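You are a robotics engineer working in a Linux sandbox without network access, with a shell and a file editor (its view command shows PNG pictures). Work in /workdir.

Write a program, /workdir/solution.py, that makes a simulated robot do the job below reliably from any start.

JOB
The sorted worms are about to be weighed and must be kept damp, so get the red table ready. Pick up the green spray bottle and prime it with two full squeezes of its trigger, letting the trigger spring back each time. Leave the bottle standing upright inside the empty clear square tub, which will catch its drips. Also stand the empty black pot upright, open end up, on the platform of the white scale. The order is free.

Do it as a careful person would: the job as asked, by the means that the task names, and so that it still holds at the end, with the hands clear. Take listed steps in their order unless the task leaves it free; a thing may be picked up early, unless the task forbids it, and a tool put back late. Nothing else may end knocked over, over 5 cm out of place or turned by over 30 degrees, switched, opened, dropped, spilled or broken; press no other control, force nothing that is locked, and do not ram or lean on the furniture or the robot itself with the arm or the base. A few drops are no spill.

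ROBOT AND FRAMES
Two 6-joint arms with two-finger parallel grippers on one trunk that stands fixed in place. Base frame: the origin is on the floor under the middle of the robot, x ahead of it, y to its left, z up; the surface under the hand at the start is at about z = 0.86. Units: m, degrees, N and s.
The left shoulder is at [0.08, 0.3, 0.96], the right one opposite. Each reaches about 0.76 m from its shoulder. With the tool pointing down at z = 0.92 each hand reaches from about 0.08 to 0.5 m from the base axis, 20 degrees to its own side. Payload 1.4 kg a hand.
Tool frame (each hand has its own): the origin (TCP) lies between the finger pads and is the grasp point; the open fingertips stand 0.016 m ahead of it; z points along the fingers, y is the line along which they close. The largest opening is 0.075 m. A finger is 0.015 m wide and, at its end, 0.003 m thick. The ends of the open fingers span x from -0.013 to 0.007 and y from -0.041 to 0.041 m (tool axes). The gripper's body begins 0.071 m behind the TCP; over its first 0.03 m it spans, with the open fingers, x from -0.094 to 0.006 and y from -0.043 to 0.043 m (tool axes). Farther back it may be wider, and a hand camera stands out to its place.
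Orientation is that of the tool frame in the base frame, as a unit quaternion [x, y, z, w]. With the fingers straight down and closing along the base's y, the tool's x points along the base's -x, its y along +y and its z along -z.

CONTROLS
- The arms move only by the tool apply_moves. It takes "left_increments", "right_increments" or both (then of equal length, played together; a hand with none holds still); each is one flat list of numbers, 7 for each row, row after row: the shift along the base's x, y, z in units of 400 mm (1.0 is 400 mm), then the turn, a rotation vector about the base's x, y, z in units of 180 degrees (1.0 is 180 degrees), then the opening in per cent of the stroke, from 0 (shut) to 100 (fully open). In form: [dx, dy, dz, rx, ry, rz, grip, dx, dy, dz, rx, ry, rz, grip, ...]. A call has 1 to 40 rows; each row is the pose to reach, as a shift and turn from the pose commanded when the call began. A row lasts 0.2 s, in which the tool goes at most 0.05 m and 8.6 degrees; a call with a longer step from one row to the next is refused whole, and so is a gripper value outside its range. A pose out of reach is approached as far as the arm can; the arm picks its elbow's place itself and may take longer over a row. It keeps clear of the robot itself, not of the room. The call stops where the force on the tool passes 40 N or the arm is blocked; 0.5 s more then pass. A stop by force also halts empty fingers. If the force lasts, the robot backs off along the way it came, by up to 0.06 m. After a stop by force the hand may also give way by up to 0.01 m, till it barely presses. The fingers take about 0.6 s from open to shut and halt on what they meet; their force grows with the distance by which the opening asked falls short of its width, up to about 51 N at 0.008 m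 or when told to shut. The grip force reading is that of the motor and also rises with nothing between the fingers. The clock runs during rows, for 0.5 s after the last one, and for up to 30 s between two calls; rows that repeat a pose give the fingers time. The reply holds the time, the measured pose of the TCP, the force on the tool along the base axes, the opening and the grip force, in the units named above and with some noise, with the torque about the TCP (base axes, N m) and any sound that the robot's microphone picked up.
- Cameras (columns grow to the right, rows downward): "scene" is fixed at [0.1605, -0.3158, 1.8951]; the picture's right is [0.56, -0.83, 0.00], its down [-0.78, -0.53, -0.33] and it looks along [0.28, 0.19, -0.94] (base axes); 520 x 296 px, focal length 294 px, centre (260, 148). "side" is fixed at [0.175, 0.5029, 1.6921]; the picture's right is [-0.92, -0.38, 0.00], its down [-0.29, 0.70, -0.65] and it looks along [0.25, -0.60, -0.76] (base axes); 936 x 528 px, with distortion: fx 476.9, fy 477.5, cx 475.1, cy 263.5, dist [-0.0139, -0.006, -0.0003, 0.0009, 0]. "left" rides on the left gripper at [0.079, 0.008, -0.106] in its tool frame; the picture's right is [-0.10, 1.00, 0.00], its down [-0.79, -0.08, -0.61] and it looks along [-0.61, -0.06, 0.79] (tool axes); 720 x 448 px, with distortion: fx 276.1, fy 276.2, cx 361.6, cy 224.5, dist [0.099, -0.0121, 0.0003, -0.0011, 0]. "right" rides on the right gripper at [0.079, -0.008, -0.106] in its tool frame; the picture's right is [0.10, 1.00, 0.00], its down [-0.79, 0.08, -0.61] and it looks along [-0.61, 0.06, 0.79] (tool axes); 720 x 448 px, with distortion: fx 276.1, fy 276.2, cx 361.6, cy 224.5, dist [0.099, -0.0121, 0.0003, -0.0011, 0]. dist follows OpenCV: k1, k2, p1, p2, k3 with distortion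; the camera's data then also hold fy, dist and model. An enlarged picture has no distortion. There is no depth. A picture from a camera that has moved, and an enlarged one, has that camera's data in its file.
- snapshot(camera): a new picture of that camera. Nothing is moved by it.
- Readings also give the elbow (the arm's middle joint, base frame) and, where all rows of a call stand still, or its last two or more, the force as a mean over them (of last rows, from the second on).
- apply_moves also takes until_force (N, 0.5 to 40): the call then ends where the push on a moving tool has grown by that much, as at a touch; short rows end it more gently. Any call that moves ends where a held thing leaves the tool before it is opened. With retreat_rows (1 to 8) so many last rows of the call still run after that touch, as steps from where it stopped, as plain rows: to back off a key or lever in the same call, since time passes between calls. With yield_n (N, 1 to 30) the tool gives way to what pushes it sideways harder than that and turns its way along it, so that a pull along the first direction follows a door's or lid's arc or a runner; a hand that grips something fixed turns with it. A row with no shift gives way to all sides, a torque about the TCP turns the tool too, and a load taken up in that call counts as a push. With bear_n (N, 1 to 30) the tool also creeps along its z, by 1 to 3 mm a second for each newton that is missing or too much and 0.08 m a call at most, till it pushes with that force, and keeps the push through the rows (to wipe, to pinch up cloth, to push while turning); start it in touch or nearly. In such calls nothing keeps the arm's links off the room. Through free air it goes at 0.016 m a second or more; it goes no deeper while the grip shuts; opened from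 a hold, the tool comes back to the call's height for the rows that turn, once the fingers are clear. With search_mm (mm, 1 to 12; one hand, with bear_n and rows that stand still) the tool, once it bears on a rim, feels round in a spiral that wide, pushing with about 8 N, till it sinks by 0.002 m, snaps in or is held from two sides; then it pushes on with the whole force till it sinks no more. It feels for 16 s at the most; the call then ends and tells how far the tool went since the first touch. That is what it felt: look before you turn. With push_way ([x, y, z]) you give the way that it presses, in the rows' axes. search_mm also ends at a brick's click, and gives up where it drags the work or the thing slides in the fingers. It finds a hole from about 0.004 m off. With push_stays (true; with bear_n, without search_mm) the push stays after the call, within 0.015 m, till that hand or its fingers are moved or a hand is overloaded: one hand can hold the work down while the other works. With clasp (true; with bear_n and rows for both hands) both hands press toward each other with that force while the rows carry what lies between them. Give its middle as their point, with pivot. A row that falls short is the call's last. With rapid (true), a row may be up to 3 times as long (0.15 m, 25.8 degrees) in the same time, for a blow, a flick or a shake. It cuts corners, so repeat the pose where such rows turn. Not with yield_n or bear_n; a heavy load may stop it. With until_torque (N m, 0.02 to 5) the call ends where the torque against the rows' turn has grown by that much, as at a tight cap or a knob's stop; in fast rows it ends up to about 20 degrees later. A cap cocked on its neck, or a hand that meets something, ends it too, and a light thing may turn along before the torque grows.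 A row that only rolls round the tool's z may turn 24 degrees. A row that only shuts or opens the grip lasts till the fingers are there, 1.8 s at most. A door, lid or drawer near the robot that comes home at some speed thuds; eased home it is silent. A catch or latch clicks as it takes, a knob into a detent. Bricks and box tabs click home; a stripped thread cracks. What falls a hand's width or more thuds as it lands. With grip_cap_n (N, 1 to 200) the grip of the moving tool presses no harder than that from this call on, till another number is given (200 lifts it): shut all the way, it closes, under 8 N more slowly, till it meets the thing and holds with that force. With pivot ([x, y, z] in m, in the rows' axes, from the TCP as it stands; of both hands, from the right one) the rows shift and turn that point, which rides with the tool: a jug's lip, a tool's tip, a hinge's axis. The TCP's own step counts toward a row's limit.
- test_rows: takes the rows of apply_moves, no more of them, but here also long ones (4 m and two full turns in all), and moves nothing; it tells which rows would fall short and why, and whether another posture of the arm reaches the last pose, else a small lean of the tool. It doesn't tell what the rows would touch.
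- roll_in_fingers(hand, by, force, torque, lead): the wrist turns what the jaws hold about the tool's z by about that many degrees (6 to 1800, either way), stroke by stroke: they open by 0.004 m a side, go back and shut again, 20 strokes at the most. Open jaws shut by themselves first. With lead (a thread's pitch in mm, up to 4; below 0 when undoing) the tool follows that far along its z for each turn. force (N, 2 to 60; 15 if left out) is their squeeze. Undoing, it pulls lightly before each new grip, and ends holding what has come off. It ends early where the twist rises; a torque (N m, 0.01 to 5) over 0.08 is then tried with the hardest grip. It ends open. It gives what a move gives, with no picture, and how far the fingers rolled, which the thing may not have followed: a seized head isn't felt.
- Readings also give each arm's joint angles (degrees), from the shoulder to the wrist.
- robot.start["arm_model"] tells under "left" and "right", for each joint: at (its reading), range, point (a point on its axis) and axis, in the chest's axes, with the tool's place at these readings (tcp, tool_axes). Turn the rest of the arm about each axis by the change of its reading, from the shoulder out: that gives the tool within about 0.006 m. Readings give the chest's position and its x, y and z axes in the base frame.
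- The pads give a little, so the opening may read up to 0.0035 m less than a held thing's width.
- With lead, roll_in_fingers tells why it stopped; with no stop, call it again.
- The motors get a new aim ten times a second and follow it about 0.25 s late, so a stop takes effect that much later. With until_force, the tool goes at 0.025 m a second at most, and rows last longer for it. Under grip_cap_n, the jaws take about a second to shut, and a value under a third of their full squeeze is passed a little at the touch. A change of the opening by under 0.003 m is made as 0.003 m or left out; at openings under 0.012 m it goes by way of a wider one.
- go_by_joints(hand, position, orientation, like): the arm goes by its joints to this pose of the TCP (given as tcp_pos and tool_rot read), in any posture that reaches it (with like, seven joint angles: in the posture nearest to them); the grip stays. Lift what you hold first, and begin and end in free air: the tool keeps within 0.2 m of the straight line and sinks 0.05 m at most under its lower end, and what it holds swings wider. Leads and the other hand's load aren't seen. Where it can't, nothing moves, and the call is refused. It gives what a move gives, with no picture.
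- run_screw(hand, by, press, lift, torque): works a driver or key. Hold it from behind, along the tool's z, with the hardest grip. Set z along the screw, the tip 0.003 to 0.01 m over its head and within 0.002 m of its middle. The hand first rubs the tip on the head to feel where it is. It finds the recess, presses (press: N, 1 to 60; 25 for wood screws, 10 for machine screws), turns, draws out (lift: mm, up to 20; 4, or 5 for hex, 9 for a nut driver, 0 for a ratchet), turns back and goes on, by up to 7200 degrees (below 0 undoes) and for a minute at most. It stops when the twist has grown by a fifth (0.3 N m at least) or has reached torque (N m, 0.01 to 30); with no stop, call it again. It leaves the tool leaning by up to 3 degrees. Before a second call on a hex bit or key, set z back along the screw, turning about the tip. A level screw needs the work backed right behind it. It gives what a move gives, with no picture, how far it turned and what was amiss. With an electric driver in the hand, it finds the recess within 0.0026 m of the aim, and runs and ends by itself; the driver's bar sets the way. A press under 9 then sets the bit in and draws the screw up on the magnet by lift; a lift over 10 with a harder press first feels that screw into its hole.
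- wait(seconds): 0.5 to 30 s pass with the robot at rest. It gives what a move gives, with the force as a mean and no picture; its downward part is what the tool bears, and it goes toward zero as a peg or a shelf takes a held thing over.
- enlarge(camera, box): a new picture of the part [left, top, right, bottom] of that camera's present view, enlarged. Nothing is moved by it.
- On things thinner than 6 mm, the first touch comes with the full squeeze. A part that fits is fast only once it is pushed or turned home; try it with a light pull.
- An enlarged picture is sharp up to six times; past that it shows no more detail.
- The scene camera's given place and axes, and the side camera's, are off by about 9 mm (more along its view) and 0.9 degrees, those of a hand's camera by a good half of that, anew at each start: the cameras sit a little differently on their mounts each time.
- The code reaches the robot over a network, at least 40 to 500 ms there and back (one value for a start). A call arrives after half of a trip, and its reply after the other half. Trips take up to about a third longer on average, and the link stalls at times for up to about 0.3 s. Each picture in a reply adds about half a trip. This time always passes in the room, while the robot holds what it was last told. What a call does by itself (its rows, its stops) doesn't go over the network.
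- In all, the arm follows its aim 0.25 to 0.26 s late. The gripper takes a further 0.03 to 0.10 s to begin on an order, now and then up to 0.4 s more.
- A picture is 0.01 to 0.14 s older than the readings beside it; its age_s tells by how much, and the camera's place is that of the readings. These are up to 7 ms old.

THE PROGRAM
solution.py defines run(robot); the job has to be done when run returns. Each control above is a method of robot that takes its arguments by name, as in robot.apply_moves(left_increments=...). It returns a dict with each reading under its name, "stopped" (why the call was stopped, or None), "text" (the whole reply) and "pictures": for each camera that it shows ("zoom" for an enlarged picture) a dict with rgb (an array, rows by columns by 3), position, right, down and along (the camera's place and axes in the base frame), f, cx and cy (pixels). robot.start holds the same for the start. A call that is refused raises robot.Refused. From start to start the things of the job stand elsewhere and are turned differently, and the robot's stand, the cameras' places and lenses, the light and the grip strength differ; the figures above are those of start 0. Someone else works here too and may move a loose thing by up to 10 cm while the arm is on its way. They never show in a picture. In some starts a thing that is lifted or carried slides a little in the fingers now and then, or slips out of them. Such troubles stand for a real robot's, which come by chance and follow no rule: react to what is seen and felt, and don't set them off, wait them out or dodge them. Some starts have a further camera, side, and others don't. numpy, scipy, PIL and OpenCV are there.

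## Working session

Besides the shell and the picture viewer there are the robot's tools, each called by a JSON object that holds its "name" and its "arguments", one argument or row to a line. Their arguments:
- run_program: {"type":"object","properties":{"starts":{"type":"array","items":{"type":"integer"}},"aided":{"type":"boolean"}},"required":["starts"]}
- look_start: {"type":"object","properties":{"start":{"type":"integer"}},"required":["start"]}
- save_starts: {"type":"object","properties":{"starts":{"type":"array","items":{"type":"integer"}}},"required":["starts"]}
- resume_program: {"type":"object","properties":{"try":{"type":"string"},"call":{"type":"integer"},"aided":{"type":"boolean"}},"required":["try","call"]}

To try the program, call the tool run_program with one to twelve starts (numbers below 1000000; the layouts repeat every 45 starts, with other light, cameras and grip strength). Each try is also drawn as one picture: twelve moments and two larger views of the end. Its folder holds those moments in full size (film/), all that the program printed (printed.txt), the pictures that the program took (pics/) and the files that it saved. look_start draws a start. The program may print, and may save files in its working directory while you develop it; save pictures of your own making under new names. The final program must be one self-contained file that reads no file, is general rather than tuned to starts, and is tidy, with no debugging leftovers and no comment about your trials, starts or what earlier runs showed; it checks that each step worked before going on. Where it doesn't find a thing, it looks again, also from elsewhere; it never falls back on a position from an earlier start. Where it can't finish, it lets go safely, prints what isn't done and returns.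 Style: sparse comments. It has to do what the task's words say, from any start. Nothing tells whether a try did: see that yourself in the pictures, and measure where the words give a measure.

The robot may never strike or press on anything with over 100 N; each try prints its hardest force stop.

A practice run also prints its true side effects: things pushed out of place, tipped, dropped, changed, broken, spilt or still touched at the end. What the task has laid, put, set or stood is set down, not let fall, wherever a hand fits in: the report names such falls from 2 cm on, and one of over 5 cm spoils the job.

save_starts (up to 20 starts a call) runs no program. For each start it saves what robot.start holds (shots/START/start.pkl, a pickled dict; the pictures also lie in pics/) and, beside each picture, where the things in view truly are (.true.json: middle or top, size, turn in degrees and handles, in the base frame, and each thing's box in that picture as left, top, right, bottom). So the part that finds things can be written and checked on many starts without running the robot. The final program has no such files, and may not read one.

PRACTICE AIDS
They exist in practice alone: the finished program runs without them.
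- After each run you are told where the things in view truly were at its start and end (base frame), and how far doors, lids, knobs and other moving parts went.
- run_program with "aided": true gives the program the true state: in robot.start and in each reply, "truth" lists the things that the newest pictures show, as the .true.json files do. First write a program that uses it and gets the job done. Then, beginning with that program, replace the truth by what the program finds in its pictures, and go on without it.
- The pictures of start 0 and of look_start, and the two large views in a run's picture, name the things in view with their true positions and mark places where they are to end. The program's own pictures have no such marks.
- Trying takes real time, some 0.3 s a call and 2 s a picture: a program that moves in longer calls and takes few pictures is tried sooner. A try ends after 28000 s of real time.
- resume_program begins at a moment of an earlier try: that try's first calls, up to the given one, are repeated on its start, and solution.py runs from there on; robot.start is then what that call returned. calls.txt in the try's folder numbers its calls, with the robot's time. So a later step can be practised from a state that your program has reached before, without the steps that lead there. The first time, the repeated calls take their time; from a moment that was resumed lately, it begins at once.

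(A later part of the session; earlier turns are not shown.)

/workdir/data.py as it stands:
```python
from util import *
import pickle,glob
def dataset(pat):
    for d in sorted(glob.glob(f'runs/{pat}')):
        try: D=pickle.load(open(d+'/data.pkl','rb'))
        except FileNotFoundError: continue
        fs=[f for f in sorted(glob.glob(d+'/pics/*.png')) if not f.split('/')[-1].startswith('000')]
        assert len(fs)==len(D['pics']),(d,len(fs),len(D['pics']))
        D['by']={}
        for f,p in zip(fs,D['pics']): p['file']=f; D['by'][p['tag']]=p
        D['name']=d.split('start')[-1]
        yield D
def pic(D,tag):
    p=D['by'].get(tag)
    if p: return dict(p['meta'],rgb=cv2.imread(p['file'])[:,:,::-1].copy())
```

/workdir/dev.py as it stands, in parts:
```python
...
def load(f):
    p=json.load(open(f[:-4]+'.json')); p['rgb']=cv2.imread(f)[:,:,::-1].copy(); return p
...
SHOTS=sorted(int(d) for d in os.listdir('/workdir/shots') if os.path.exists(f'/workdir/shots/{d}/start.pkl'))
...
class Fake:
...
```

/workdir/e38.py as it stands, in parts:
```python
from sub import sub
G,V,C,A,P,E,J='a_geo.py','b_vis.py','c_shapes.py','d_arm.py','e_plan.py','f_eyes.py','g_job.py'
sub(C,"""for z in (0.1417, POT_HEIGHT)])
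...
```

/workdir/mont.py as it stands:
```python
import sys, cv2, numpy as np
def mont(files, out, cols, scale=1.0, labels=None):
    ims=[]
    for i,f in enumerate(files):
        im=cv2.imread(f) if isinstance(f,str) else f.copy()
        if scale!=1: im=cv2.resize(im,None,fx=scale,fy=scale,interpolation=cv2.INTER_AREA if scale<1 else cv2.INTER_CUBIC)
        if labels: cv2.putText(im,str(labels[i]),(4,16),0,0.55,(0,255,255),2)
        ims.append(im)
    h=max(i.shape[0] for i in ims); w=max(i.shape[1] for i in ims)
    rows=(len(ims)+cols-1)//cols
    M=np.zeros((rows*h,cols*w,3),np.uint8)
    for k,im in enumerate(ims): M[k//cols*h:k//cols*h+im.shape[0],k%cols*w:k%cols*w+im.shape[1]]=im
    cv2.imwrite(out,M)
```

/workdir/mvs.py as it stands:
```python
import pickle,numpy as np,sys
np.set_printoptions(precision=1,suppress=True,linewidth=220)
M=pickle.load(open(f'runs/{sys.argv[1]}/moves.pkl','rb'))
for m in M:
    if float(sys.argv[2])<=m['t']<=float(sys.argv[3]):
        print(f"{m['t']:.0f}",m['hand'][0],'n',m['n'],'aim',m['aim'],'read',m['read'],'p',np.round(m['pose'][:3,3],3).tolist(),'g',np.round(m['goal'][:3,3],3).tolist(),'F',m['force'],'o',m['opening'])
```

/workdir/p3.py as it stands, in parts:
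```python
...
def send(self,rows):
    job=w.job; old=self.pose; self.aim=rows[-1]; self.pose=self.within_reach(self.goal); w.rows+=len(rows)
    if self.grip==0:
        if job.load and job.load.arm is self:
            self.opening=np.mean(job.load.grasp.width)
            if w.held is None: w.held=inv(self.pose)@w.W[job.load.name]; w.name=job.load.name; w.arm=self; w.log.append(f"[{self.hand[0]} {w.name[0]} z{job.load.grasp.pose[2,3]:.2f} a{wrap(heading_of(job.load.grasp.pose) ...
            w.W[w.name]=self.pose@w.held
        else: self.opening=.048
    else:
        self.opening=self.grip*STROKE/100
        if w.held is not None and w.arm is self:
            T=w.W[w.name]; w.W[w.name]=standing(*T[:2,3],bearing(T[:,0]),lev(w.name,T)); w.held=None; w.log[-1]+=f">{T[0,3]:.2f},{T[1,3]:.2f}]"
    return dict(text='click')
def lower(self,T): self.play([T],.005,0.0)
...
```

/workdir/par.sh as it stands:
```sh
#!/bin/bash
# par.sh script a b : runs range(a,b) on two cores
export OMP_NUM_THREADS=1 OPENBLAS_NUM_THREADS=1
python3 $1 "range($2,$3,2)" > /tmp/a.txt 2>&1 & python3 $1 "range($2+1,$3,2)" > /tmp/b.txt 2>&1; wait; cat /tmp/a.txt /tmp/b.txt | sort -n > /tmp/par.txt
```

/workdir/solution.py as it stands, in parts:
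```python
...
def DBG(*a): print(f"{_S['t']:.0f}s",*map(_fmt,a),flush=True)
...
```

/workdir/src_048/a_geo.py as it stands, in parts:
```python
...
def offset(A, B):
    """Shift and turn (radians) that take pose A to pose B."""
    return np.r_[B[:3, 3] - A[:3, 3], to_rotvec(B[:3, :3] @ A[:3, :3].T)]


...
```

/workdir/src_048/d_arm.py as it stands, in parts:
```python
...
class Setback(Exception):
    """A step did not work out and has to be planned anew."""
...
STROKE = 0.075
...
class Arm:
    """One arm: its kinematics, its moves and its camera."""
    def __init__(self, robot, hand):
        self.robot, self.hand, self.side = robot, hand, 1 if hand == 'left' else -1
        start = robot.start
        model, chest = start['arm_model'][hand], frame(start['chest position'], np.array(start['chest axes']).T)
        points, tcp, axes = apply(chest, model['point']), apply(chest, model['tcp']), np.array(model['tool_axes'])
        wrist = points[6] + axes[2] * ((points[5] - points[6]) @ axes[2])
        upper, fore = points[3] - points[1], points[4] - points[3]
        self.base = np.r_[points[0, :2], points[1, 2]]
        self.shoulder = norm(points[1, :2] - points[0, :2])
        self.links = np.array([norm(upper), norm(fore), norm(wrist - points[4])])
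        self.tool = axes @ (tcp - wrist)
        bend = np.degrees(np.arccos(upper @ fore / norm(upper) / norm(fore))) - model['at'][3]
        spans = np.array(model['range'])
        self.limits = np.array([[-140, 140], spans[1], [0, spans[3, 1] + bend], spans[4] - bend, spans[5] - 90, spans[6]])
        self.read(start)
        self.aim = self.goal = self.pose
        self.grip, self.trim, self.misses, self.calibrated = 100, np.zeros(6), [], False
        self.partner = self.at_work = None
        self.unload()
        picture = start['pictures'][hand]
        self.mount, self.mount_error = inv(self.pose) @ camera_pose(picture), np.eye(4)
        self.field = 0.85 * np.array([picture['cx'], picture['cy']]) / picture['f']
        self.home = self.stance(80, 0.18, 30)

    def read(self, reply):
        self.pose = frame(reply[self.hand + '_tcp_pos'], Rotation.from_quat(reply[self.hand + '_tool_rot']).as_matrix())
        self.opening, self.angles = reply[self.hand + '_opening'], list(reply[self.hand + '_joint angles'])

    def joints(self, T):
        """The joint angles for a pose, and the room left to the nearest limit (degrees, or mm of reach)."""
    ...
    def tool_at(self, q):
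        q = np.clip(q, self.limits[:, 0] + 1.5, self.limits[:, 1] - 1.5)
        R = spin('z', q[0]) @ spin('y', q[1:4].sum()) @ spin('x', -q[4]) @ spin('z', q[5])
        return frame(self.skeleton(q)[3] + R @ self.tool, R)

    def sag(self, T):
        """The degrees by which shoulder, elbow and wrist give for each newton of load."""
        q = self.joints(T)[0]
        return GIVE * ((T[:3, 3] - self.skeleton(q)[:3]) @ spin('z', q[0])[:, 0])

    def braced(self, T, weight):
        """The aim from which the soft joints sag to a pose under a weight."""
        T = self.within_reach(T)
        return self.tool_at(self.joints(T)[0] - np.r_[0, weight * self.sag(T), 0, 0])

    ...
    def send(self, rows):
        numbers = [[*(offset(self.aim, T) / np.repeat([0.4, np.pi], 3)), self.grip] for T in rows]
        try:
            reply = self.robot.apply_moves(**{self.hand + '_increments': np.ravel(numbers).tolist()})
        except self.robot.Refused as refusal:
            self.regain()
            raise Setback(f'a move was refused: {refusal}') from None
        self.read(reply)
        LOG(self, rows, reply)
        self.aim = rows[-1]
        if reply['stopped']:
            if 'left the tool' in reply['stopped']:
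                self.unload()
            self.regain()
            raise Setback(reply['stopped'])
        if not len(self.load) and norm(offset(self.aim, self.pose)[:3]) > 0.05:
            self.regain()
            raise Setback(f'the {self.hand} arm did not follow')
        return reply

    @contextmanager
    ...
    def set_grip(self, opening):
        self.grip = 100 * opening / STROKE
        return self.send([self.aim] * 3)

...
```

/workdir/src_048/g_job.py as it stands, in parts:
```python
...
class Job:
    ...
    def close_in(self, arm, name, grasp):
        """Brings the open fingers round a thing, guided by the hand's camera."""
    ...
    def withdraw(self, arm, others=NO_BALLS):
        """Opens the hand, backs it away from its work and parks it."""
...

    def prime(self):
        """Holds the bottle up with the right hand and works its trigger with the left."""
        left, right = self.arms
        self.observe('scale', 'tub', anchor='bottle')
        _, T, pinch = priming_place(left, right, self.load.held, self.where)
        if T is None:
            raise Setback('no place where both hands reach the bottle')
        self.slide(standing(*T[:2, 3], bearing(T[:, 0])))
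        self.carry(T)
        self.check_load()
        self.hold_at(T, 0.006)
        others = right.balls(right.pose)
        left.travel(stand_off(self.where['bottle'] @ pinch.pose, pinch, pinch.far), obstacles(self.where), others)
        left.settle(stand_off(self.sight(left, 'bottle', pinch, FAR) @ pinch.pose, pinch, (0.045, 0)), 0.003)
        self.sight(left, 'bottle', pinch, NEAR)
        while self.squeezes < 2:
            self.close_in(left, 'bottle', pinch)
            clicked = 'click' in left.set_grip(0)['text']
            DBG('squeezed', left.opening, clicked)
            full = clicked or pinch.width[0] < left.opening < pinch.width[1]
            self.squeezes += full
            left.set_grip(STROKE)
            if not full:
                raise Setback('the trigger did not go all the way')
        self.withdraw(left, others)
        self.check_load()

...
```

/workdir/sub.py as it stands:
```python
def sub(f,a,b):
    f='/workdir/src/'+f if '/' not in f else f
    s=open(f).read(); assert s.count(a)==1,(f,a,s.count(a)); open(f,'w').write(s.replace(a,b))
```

```bash
cd /workdir && python3 mvs.py 048_start153 138 162; python3 mvs.py 048_start153 200 240; grep -vE "TEXT stops|   #.*(scene|side)" runs/048_start153/log.txt | cut -c1-170 | sed -n 95,125p; grep -n "" runs/048_start153/calls.txt | awk -F'[ :]+' '1' | sed -n 95,112p | cut -c1-200
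```

```text
139 r n 3 aim [12.9 43.  41.7 13.2 24.9 -1.4] read [13.  43.5 42.  13.6 25.1 -1.8] p [0.696, -0.082, 1.093] g [0.697, -0.081, 1.092] F [-5.8 -0.6 -0.9] o 0.0238
146 r n 18 aim [ 5.1 33.5 53.3 11.1 54.2 -9.4] read [ 5.4 36.  54.2 12.7 52.7 -9.3] p [0.639, -0.116, 1.09] g [0.631, -0.118, 1.092] F [ 7.4  0.9 -1.9] o 0.0238
150 r n 9 aim [ 5.  32.2 47.9  9.8 54.7 -6.1] read [ 5.4 36.8 50.6 19.4 51.8 -7.2] p [0.636, -0.118, 1.089] g [0.631, -0.117, 1.13] F [ 1.1  0.6 -2.6] o 0.0238
154 r n 11 aim [ 4.3 27.3 63.6 -1.8 52.3 -5.4] read [ 4.4 30.3 64.9  3.9 50.9 -5.6] p [0.626, -0.129, 1.093] g [0.621, -0.129, 1.095] F [11.4  0.8 -1.8] o 0.0238
158 r n 14 aim [ 4.3 29.9 66.6  2.8 52.3 -5.4] read [ 4.3 30.2 66.4  2.3 51.9 -5.6] p [0.623, -0.129, 1.089] g [0.621, -0.129, 1.089] F [-0.1  0.2 -0.6] o 0.0238
159 r n 4 aim [ 4.3 30.1 68.1  1.1 52.3 -5.4] read [ 4.3 30.1 66.7  1.8 52.1 -5.5] p [0.622, -0.128, 1.088] g [0.621, -0.129, 1.081] F [ 0.7 -0.4  3. ] o 0.0238
161 r n 4 aim [ 4.3 30.4 69.5 -0.6 52.3 -5.4] read [ 4.3 29.9 67.8 -0.1 52.4 -5.3] p [0.622, -0.128, 1.088] g [0.621, -0.129, 1.073] F [ 5.1 -0.7  4.3] o 0.0238
205 r n 11 aim [  7.4  36.5  45.   23.2  50.3 -16.1] read [  7.3  37.   47.8  25.5  49.1 -15.6] p [0.635, -0.107, 1.088] g [0.635, -0.104, 1.085] F [-8.  -1.1 -7. ] o 0.0238
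208 r n 9 aim [  7.6  38.7  30.3  33.7  50.  -17.7] read [  7.3  39.5  33.5  37.   48.8 -17.1] p [0.637, -0.108, 1.131] g [0.635, -0.104, 1.119] F [-14.5  -1.5 -12.9] o 0.0238
209 r n 2 aim [  7.4  37.9  32.6  30.9  50.9 -17.1] read [  7.3  39.8  34.1  35.7  49.  -17. ] p [0.639, -0.108, 1.128] g [0.635, -0.103, 1.12] F [ 5.5  0.7 -2.2] o 0.0238
210 r n 2 aim [  7.7  37.7  34.4  30.4  51.8 -17. ] read [  7.5  40.   36.2  34.9  49.8 -16.9] p [0.637, -0.105, 1.114] g [0.635, -0.103, 1.12] F [ 8.6 -0.4 -0.7] o 0.0238
211 r n 2 aim [  7.7  37.9  32.9  31.7  52.4 -17.1] read [  7.6  40.1  36.2  34.9  50.1 -16.8] p [0.636, -0.103, 1.114] g [0.635, -0.103, 1.12] F [ 4.6  0.5 -4.5] o 0.0238
218 l n 30 aim [-36.3  27.3  95.  -38.3   5.7   0.4] read [-36.4  26.3  96.  -37.9   6.    0.2] p [0.547, -0.038, 1.042] g [0.551, -0.04, 1.041] F [-5.4  4.9  0.8] o 0.0751
222 l n 12 aim [-36.7  39.4  75.2 -31.6   9.2  -2.6] read [-36.6  38.6  75.8 -32.1   8.7  -2.4] p [0.602, -0.072, 1.051] g [0.603, -0.074, 1.045] F [-4.5  4.3 -0.3] o 0.0751
223 l n 2 aim [-36.9  40.2  74.7 -31.4   9.5  -2.8] read [-36.7  39.4  75.6 -32.1   9.2  -2.4] p [0.603, -0.073, 1.044] g [0.603, -0.074, 1.045] F [-4.5  3.8 -0.2] o 0.0751
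225 l n 9 aim [-36.1  49.7  57.7 -23.7   8.3  -2.7] read [-36.3  48.9  58.4 -24.5   8.7  -2.3] p [0.64, -0.097, 1.045] g [0.64, -0.096, 1.043] F [-8.   5.3  0.4] o 0.0751
226 l n 2 aim [-35.9  49.7  57.8 -23.4   7.8  -2.9] read [-36.1  48.9  58.5 -24.1   8.3  -2.6] p [0.64, -0.096, 1.043] g [0.64, -0.096, 1.043] F [-4.9  3.3  0.1] o 0.0751
228 l n 2 aim [-35.7  49.6  57.7 -23.1   8.   -2.8] read [-35.6  49.   58.4 -24.1   7.8  -2.6] p [0.643, -0.092, 1.042] g [0.642, -0.093, 1.043] F [-1.2  1.7  1. ] o 0.0751
230 l n 3 aim [-35.7  49.6  57.7 -23.1   8.   -2.8] read [-36.5  49.   58.6 -22.1   6.3  -1.8] p [0.635, -0.103, 1.032] g [0.642, -0.093, 1.043] F [-1.7 -0.1 -0.8] o 0.0278
233 l n 3 aim [-36.5  49.   58.6 -22.1   6.3  -1.8] read [-36.7  49.   58.6 -21.9   5.7  -1.9] p [0.632, -0.108, 1.031] g [0.635, -0.103, 1.032] F [-1.8  0.2 -0.1] o 0.0751
237 l n 16 aim [-37.6  31.5  89.  -35.1   7.5  -1.7] read [-37.5  32.2  88.4 -34.    7.2  -1.9] p [0.563, -0.061, 1.025] g [0.561, -0.061, 1.032] F [ 4.8 -3.5 -0.8] o 0.0751
   #70 track bottle 0.58 (0.639,-0.121,0.894 y62 t4) d[  4.1 -14.4   5. ]
   #71 track bottle 0.55 (0.636,-0.121,0.892 y62 t4) d[-3.   0.8 -2. ]
   #72 track bottle 0.50 (0.637,-0.117,0.892 y62 t3) d[1.7 3.2 0.2]
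226s grasp error [2.1 3.  0.5] [0.3 0.1 0.2]
   #73 track bottle 0.50 (0.637,-0.117,0.892 y63 t3) d[-0.3  0.2 -0.1]
228s grasp error [-1. -1.  1.] [0.3 0.4 1.1]
  STOPPED stopped in row 2 (left hand): the held thing left the tool; the commanded pose is now the measured one
  TEXT heard: click
  TEXT stopped in row 2 (left hand): the held thing left the tool; the commanded pose is now the measured one
230s resume right [  7.3  -6.6 -58.3]
230s resume left [-0.6 -0.6  1.1]
Setback: stopped in row 2 (left hand): the held thing left the tool; the commanded pose is now the measured one
233s let go [-2.8 -4.1 -1.1]
245s parked left [ 1.1 -0.9 -4.5]
254s lower -6 [-1.6 -1.3  0.8] [-0.1 -1.  -0.1]
256s lower -14 [-3.7 -2.3  0.9] [-0.  -1.5 -0. ]
259s let go [-2.6 -0.8 -1.3]
268s parked right [ 1.7 -2.8 -3.8]
268s observe {bottle:(0.647,-0.115,0.860 y62 t0) pot:(0.430,0.425,0.860 y-11 t0) scale:(0.671,0.212,0.862 y-51 t0) tub:(0.475,-0.342,0.860 y17 t0)} {bottle:2 pot:2 scale:
   #82 track bottle 0.62 (0.659,-0.113,0.877 y60 t3) d[11.3  1.2 16.9]
277s align scene bottle 0.7012 [ 3.5 -6.3  0. ]
277s align side bottle 0.6669 [-15.7  -1.3   0. ]
277s observe {bottle:(0.648,-0.118,0.860 y60 t0) pot:(0.430,0.421,0.860 y-11 t0) scale:(0.672,0.208,0.862 y-51 t0) tub:(0.476,-0.346,0.860 y17 t0)} {}
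277s take bottle right z0.205 a0 p15
   #85 track bottle 0.56 (0.647,-0.101,0.878 y60 t4) d[-11.3  12.2   0.9]
   #86 track bottle 0.50 (0.644,-0.095,0.878 y61 t5) d[-3.1  6.2 -0.2]
287s grasp error [-1.8  0.9 -0.5] [1.2 0.2 0.2]
289s shut 0.0238
   #87 track bottle 0.49 (0.646,-0.097,0.878 y61 t4) d[ 1.4 -3.3 -1.7]
289s load 0.0238 [-0.5 -2.1 -1.6] [-0.6  0.   0.3]
289s align scene bottle 0.5311 [-7.4  0.3  0. ]
95:95 150.9 s go_by_joints
96:96 151.7 s go_by_joints
97:97 154.5 s apply_moves
98:98 157.9 s apply_moves
99:99 159.4 s apply_moves
100:100 160.8 s apply_moves
101:101 162.2 s apply_moves
102:102 163.8 s apply_moves
103:103 166.2 s apply_moves
104:104 172.6 s apply_moves
105:105 172.7 s snapshot
106:106 173.1 s enlarge
107:107 173.5 s enlarge
108:108 174.0 s enlarge
109:109 174.4 s enlarge
110:110 174.6 s snapshot
111:111 175.3 s enlarge
112:112 175.8 s enlarge
```

```bash
cd /workdir && grep -hE "squeezed" runs/0[34]*/log.txt | awk '{print $3,$4}' | sort | uniq -c | awk '{print $2,$3,$1}' | sort -n | awk '{printf "%s/%s:%s ",$1,$2,$3}'; echo; grep -A1 "STOPPED" runs/0[234]*/log.txt | grep -i click; grep -l "was blocked" runs/0[34]*/log.txt runs/0[34]*/printed.txt; python3 - <<'E'
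import pickle,numpy as np,glob
R=[]
for f in sorted(glob.glob('/workdir/runs/0[34]*/moves.pkl')):
    try: M=pickle.load(open(f,'rb'))
    except Exception: continue
    L=open(f.replace('moves.pkl','log.txt')).read()
    best=0
    for m in M:
        if 'lever' in m and m['w']==6:
            s=6*np.degrees(.1)*m['lever'][2]
            if s>best: best=s; bm=m
    if best: R.append((best,f.split('/')[3],bm['t'],'blocked' in L,bm['read'][3]-bm['aim'][3]))
R.sort(reverse=True)
for r in R[:25]: print('%.2f %s %.0f %s %.1f'%r)
print(len(R))
E
```

```text
0.0408/True:1 0.0415/True:1 0.0419/True:2 0.042/True:1 0.0422/True:2 0.0424/True:1 0.0426/True:2 0.0429/True:1 0.0433/True:1 0.0444/True:2 0.0445/True:1 0.0448/True:1 0.0451/True:2 0.0452/True:3 0.0455/True:3 0.0457/True:1 0.0459/True:3 0.046/True:4 0.0461/True:2 0.0462/True:2 0.0464/True:3 0.0465/True:3 0.0467/True:5 0.0468/True:3 0.0469/True:4 0.047/True:3 0.0471/True:2 0.0472/True:5 0.0473/True:5 0.0474/True:4 0.0475/True:8 0.0476/True:5 0.0477/True:6 0.0478/True:3 0.0479/True:6 0.048/True:6 0.0481/True:6 0.0482/True:7 0.0483/True:10 0.0484/True:4 0.0485/True:3 0.0486/True:7 0.0487/True:3 0.0488/True:15 0.0489/True:2 0.049/True:4 0.0491/True:8 0.0492/True:1 0.0493/True:8 0.0494/True:3 0.0495/True:6 0.0496/True:6 0.0497/True:3 0.0498/True:3 0.0499/True:3 0.05/True:2 0.0501/True:1 0.0502/True:2 0.0504/True:3 0.0505/True:1 0.0507/True:1 0.0509/True:1 0.0514/True:1 0.0515/True:1 0.0517/True:1 0.0518/True:3 0.0519/True:2 0.0521/True:2 0.0522/True:3 0.0523/True:1 
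runs/043_start127/log.txt-  TEXT heard: click
runs/048_start153/log.txt-  TEXT heard: click
runs/034_start46/log.txt
runs/043_start128/log.txt
runs/048_start153/log.txt
runs/042_start128/printed.txt
6.71 041_start9 191 False 5.4
6.49 033_start31 141 False 6.3
6.47 032_start60 117 False 5.3
6.40 033_start47 217 False 6.0
6.35 041_start116 158 False 6.4
6.35 047_start142 214 False 5.2
6.30 043_start137 241 False 6.7
6.29 031_start26 148 False 6.1
6.29 048_start152 208 False 6.5
6.27 032_start29 197 False 5.3
6.26 032_start36 140 False 5.9
6.25 048_start156 121 False 4.9
6.23 038_start116 174 False 5.3
6.21 033_start21 77 False -1.3
6.17 036_start2 255 False 6.2
6.16 041_start106 191 False 5.7
6.16 038_start118 132 False 6.0
6.15 048_start157 140 False 7.0
6.15 041_start110 112 False 5.5
6.15 033_start92 198 False 5.6
6.11 038_start115 78 False 5.8
6.11 048_start155 145 False 5.3
6.10 031_start20 132 False 5.2
6.10 048_start151 206 False 5.7
6.06 034_start85 156 False 5.9
118
```

```bash
cd /workdir && python3 - <<'E'
import pickle,numpy as np,glob
np.set_printoptions(precision=1,suppress=True,linewidth=220)
R=[]
for f in sorted(glob.glob('/workdir/runs/0[34]*/moves.pkl')):
    try: M=pickle.load(open(f,'rb'))
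    except Exception: continue
    for i,m in enumerate(M):
        if 'lever' in m and m['w']==6:
            d=m['read']-m['aim']
            R.append((d[1:4].sum(),f.split('/')[3],m['t'],d,m['n'],M[i-1]['w'],m['aim']))
R.sort(key=lambda r:-r[0])
for r in R[:14]: print('%.1f'%r[0],*r[1:])
E
grep -B6 -A8 "STOPPED" runs/043_start127/log.txt | grep -vE "TEXT stops" | cut -c1-160 | head -60; grep -c click runs/043_start127/log.txt runs/048_start153/log.txt
```

```text
16.9 048_start153 150.1 [ 0.4  4.6  2.7  9.6 -2.9 -1.1] 9 3.9000000000000004 [ 5.  32.2 47.9  9.8 54.7 -6.1]
14.2 034_start46 170.8 [-0.1  3.4  3.9  6.8 -1.9  0. ] 2 0.0 [  1.8  39.5  38.5  15.7  56.7 -14.8]
11.3 031_start26 148.3 [ 0.2  3.1  2.   6.1 -1.4 -0.4] 9 3.9000000000000004 [ 6.8 36.8 41.9 15.6 42.7 -5.7]
11.1 031_start26 151.3 [ 0.2  3.   2.   6.1 -1.5 -0.3] 2 6.0 [ 6.8 36.8 40.1 18.1 43.1 -5.8]
11.0 033_start92 199.5 [ 0.2  2.8  2.6  5.6 -0.8 -0.1] 2 6.0 [-1.9 54.1 14.  26.7 45.8 -9.5]
10.9 043_start127 228.1 [-0.1  3.3  1.7  5.9 -1.4  0.4] 39 0.0 [ 21.2  43.3  28.8  27.5  47.8 -15.1]
10.8 031_start26 150.1 [ 0.1  2.8  2.9  5.  -1.2 -0.2] 2 6.0 [ 6.9 37.1 40.9 17.  42.4 -6. ]
10.7 043_start137 190.9 [-0.3  3.4  2.   5.3  0.4 -0.5] 9 3.9000000000000004 [ 4.3 38.2 49.5 -5.4 54.6 -0.3]
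10.7 032_start47 469.3 [ 0.2  3.5  1.5  5.7 -0.2 -0.9] 2 6.0 [34.5 43.6 35.5 -0.6 64.2  4.3]
10.7 032_start36 140.1 [ 0.   3.1  1.7  5.9 -0.4 -0.3] 2 6.0 [ 9.6 48.  30.6  4.  49.6 -3.5]
10.6 033_start92 200.5 [ 0.1  2.7  2.9  5.  -1.1 -0.2] 2 6.0 [-2.  54.1 13.1 27.4 46.3 -9.4]
10.6 043_start127 229.9 [ 0.1  3.3  1.4  5.9 -1.5 -0.4] 2 6.0 [ 20.8  42.9  30.1  25.1  49.5 -14.2]
10.5 030_start13 189.5 [ 0.2  3.1  1.4  6.1 -1.6  0.3] 2 6.0 [  5.1  31.8  52.1  14.4  53.9 -13.3]
10.5 030_start40 172.7 [ 0.2  3.5  1.1  5.9 -0.3 -0.7] 6 6.0 [ 3.6 46.7 35.9 -5.5 55.3  4.6]
   #72 track bottle 0.44 (0.604,0.040,0.886 y72 t1) d[-1.7  1.   0.8]
245s grasp error [-0.5 -0.1  2.2] [ 0.1  0.8 -0.3]
  TEXT heard: click
248s squeezed 0.0444 True
   #73 track bottle 0.45 (0.606,0.041,0.889 y72 t2) d[2.6 0.5 2.9]
260s grasp error [ 1.2 -1.9  1.6] [ 0.9 -0.5  0.6]
  STOPPED stopped in row 3 (left hand): the held thing left the tool; the commanded pose is now the measured one
  TEXT heard: click
  TEXT stopped in row 3 (left hand): the held thing left the tool; the commanded pose is now the measured one
262s resume right [  5.6  -1.  -64.4]
262s resume left [-2.1 -2.9 -7.3]
Setback: stopped in row 3 (left hand): the held thing left the tool; the commanded pose is now the measured one
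266s let go [-3.4 -6.9 -4.3]
275s parked left [-0.1 -1.7  3.5]
287s lower -6 [-5.1  1.4  5.2] [ 0.7 -1.1  1. ]
runs/043_start127/log.txt:3
runs/048_start153/log.txt:3
```

```bash
cd /workdir && cat > u2.py <<'E'
from dev import *
R=[]
arms={h:Arm(Fake(SHOTS[0]),h) for h in('left','right')}
for f in sorted(glob.glob('/workdir/runs/0[34]*/moves.pkl')):
    try: M=pickle.load(open(f,'rb'))
    except Exception: continue
    for i,m in enumerate(M):
        if 'lever' in m and m['w']==6:
            a=arms[m['hand']]; A=a.tool_at(m['aim']); P=a.tool_at(m['read'])
            g=a.tool_at(a.joints(m['goal'])[0])
            R.append((norm(offset(A,P)[:3])*1000,np.degrees(norm(offset(A,P)[3:])),norm(offset(g,a.braced(g,6))[:3])*1000,6*a.sag(g)[2],6*a.sag(g).sum(),f.split('/')[3],m['t'],m['n']))
for key in(0,2,4):
  R.sort(key=lambda r:-r[key])
  for r in R[:8]: print('err %.0fmm %.1fdeg  brace %.0fmm wrist %.1f sum %.1f %s %.0f n%d'%r)
  print()
for r in R:
    if (r[5],round(r[6])) in(('048_start153',150),('034_start46',171)): print('err %.0fmm %.1fdeg  brace %.0fmm wrist %.1f sum %.1f %s %.0f n%d'%r)
print(np.percentile([r[2] for r in R],[10,50,90]))
E
python3 u2.py; grep -B3 -A3 "was blocked" runs/034_start46/log.txt | cut -c1-150 | head -20
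```

```text
err 202mm 20.0deg  brace 40mm wrist 4.8 sum 8.5 032_start33 210 n23
err 95mm 16.2deg  brace 54mm wrist 5.6 sum 9.9 048_start153 150 n9
err 84mm 14.3deg  brace 55mm wrist 5.5 sum 9.8 034_start46 171 n2
err 70mm 10.2deg  brace 64mm wrist 6.2 sum 10.8 032_start36 138 n9
err 69mm 10.7deg  brace 62mm wrist 6.2 sum 10.6 031_start26 150 n2
err 69mm 11.0deg  brace 62mm wrist 6.2 sum 10.7 031_start26 148 n9
err 69mm 10.9deg  brace 63mm wrist 6.1 sum 10.6 033_start92 200 n2
err 68mm 10.6deg  brace 63mm wrist 6.1 sum 10.6 033_start92 200 n2

err 52mm 8.5deg  brace 66mm wrist 6.3 sum 10.9 033_start31 191 n9
err 53mm 9.1deg  brace 65mm wrist 6.3 sum 10.8 033_start31 188 n2
err 53mm 9.4deg  brace 65mm wrist 6.3 sum 10.8 033_start31 187 n2
err 52mm 9.3deg  brace 65mm wrist 6.4 sum 10.9 033_start31 141 n9
err 56mm 9.1deg  brace 65mm wrist 6.3 sum 10.8 033_start47 222 n9
err 52mm 8.9deg  brace 65mm wrist 6.3 sum 10.9 033_start31 142 n2
err 49mm 8.8deg  brace 65mm wrist 6.3 sum 10.9 033_start31 145 n2
err 45mm 8.6deg  brace 65mm wrist 6.3 sum 10.9 033_start31 144 n2

err 52mm 9.3deg  brace 65mm wrist 6.4 sum 10.9 033_start31 141 n9
err 52mm 8.9deg  brace 65mm wrist 6.3 sum 10.9 033_start31 142 n2
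err 49mm 8.8deg  brace 65mm wrist 6.3 sum 10.9 033_start31 145 n2
err 45mm 8.6deg  brace 65mm wrist 6.3 sum 10.9 033_start31 144 n2
err 52mm 8.5deg  brace 66mm wrist 6.3 sum 10.9 033_start31 191 n9
err 53mm 9.1deg  brace 65mm wrist 6.3 sum 10.8 033_start31 188 n2
err 53mm 9.4deg  brace 65mm wrist 6.3 sum 10.8 033_start31 187 n2
err 56mm 9.1deg  brace 65mm wrist 6.3 sum 10.8 033_start47 222 n9

err 95mm 16.2deg  brace 54mm wrist 5.6 sum 9.9 048_start153 150 n9
err 84mm 14.3deg  brace 55mm wrist 5.5 sum 9.8 034_start46 171 n2
[32.2868 41.4048 54.566 ]
   #32 track bottle 0.07 (0.679,-0.132,0.859 y60 t8) d[ 5.8  3.7 -2.3]
Setback: the left camera does not see the bottle where it was
157s let go [ 1.   0.8 -1.3]
  STOPPED stopped in row 10 (left hand): the arm was blocked; the commanded pose is now the measured one
  TEXT stops so far: 1
  TEXT stopped in row 10 (left hand): the arm was blocked; the commanded pose is now the measured one
Setback: stopped in row 10 (left hand): the arm was blocked; the commanded pose is now the measured one
  TEXT stops so far: 1
  TEXT stops so far: 1
  TEXT stops so far: 1
```

```bash
cd /workdir && python3 - <<'E'
from sub import sub
sub('g_job.py','''            self.close_in(left, 'bottle', pinch)
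            clicked = 'click' in left.set_grip(0)['text']
            DBG('squeezed', left.opening, clicked)
            full = clicked or pinch.width[0] < left.opening < pinch.width[1]
            self.squeezes += full
            left.set_grip(STROKE)
            if not full:
                raise Setback('the trigger did not go all the way')
        self.withdraw(left, others)
''','''            self.close_in(left, 'bottle', pinch)
            self.squeeze(pinch)
        self.withdraw(left, others)
''')
sub('g_job.py','''    def prime(self):
''','''    def squeeze(self, pinch):
        """Pulls the trigger home and lets it spring back; a pull that clicked counts even if the fingers then slip off."""
        try:
            self.left.set_grip(0)
        finally:
            full = self.left.clicked or pinch.width[0] < self.left.opening < pinch.width[1]
            self.squeezes += full
            DBG('squeezed', self.left.opening, self.left.clicked)
        self.left.set_grip(STROKE)
        if not full:
            raise Setback('the trigger did not go all the way')

    def prime(self):
''')
sub('d_arm.py','''        self.aim = rows[-1]
        if reply['stopped']:''','''        self.aim, self.clicked = rows[-1], 'click' in reply['text']
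        if reply['stopped']:''')
sub('d_arm.py','''            raise Setback(f'the {self.hand} arm did not follow')
        return reply
''','''            raise Setback(f'the {self.hand} arm did not follow')
''')
sub('d_arm.py','''        return self.send([self.aim] * 3)''','''        self.send([self.aim] * 3)''')
sub('d_arm.py','''        self.grip, self.trim, self.misses, self.calibrated = 100, np.zeros(6), [], False
''','''        self.grip, self.trim, self.misses = 100, np.zeros(6), []
        self.calibrated = self.clicked = False
''')
E
grep -n "send(\|set_grip(" src/*.py; sed -i "s/^    return dict(text='click')/    self.clicked=True/" p3.py; python3 build.py final; cat build.py; wc -l solution.py; awk 'length>128' solution.py; grep -nE "truth|LOG|DBG|SHOW|open\(" solution.py; python3 -m pyflakes solution.py 2>&1 | head; grep -n "#" solution.py | grep -v -- "-----"
```

```text
src/d_arm.py:178:            self.send(rows[i:i + 40])
src/d_arm.py:180:    def send(self, rows):
src/d_arm.py:224:    def set_grip(self, opening):
src/d_arm.py:226:        self.send([self.aim] * 3)
src/d_arm.py:234:                self.send([self.aim] * 4)  # the outstretched arm takes longer to come to rest
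src/g_job.py:178:            arm.set_grip(0)
src/g_job.py:280:            arm.set_grip(grasp.opening)
src/g_job.py:321:            self.left.set_grip(0)
src/g_job.py:326:        self.left.set_grip(STROKE)
import sys,glob,re
files=sorted(glob.glob('src/[a-y]_*.py'))
src=''.join(open(f).read() for f in files)
if sys.argv[1:]==['final']:
    src='\n'.join(l for l in src.split('\n') if not re.match(r'\s*(LOG|DBG|SHOW)\(',l))
else:
    src+=open('src/z_debug.py').read()+''.join(open(f).read() for f in sys.argv[1:])
open('solution.py','w').write(src.rstrip()+'\n')
1481 solution.py
python3.13: No module named pyflakes
340:# The bottle's origin is under its neck, with the nozzle along +x.
357:LYING = frame((-0.075, 0, 0.049), spin('y', 83.8))  # the pot on its side, with the open end toward +x
360:# The scale's origin is under the middle of its body, with the keys toward -y.
371:# The open left gripper's outline as its camera sees it, in mm of the tool frame; the right one is its mirror image.
386:# Spheres (x, y, z, radius) in the tool frame: wrist motor, camera and its rod, rail, open fingers.
394:GIVE = np.degrees(1 / np.array([80, 80, 10]))  # degrees per N m of shoulder, elbow and wrist
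610:                self.send([self.aim] * 4)  # the outstretched arm takes longer to come to rest
731:        view.maps[WHITE][:] = 0.7  # against the room's walls, white tells nothing
748:# yaws and turns: the headings tried in a search and in a fit; match: the least that counts as seen;
749:# blocks (x, half x, half y, rounding, height) stand for it as an obstacle, balls when it is carried.
763:# pose: the tool in the thing's frame; near and far: (back, up) of the places to look from; width: the opening when it holds.
1082:# held: the thing's true place in the tool frame; seen: the place that the hand's camera gives it; origin: where it stood.
1197:                if name == 'pot':  # seen edge-on, its rim is like any level line
1381:        self.load.arm.misses.append(self.load.arm.pose)  # so that a turn that gains nothing is not repeated
```

```bash
cd /workdir && python3 - <<'E'
import ast,re
s=open('solution.py').read(); t=ast.parse(s)
names=[n.name for n in ast.walk(t) if isinstance(n,(ast.FunctionDef,ast.ClassDef))]
names+=[a.asname or a.name for n in ast.walk(t) if isinstance(n,(ast.Import,ast.ImportFrom)) for a in n.names]
names+=[x.id for n in t.body if isinstance(n,ast.Assign) for g in n.targets for x in ast.walk(g) if isinstance(x,ast.Name)]
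print('unused:',[n for n in set(names) if len(re.findall(r'\b'+n+r'\b',s))<2])
for f in ast.walk(t):
    if isinstance(f,ast.FunctionDef):
        st={x.id for x in ast.walk(f) if isinstance(x,ast.Name) and isinstance(x.ctx,ast.Store)}|{a.arg for a in f.args.args}
        ld={x.id for x in ast.walk(f) if isinstance(x,ast.Name) and isinstance(x.ctx,ast.Load)}
        if st-ld-{'_','self'}: print(f.name,st-ld-{'_','self'})
E
timeout 300 ./par.sh p3.py 0 6; cat /tmp/par.txt | cut -c1-200; cp solution.py final_049.py; cp -r src src_049
```

```text
unused: ['run']
0 0 17s [r b z0.14 a-30>0.72,-0.17] [r b z0.20 a0>0.42,-0.44] [l p z0.15 a1>0.48,0.02] OK 
1 1 21s [r b z0.14 a-70>0.72,-0.15] [r b z0.20 a0>0.53,-0.44] [l p z0.14 a0>0.71,0.10] OK 
2 2 24s !3mm:approach [r b z0.14 a-90>0.72,-0.21] [r b z0.20 a0>0.52,-0.24] [l p z0.15 a29>0.58,0.08] OK 
3 3 31s [r b z0.20 a-180>0.62,-0.13] [r b z0.14 a80>0.69,-0.20] [r b z0.20 a0>0.45,-0.34] [l p z0.15 a0>0.64,0.08] OK 
4 4 20s [r b z0.14 a70>0.48,-0.06] [r b z0.20 a0>0.57,-0.31] [l p z0.14 a0>0.70,0.12] OK 
5 6 21s [l b z0.20 a-180>0.55,-0.08] [r b z0.20 a0>0.52,-0.29] [l p z0.15 a0>0.78,0.15] OK 
```

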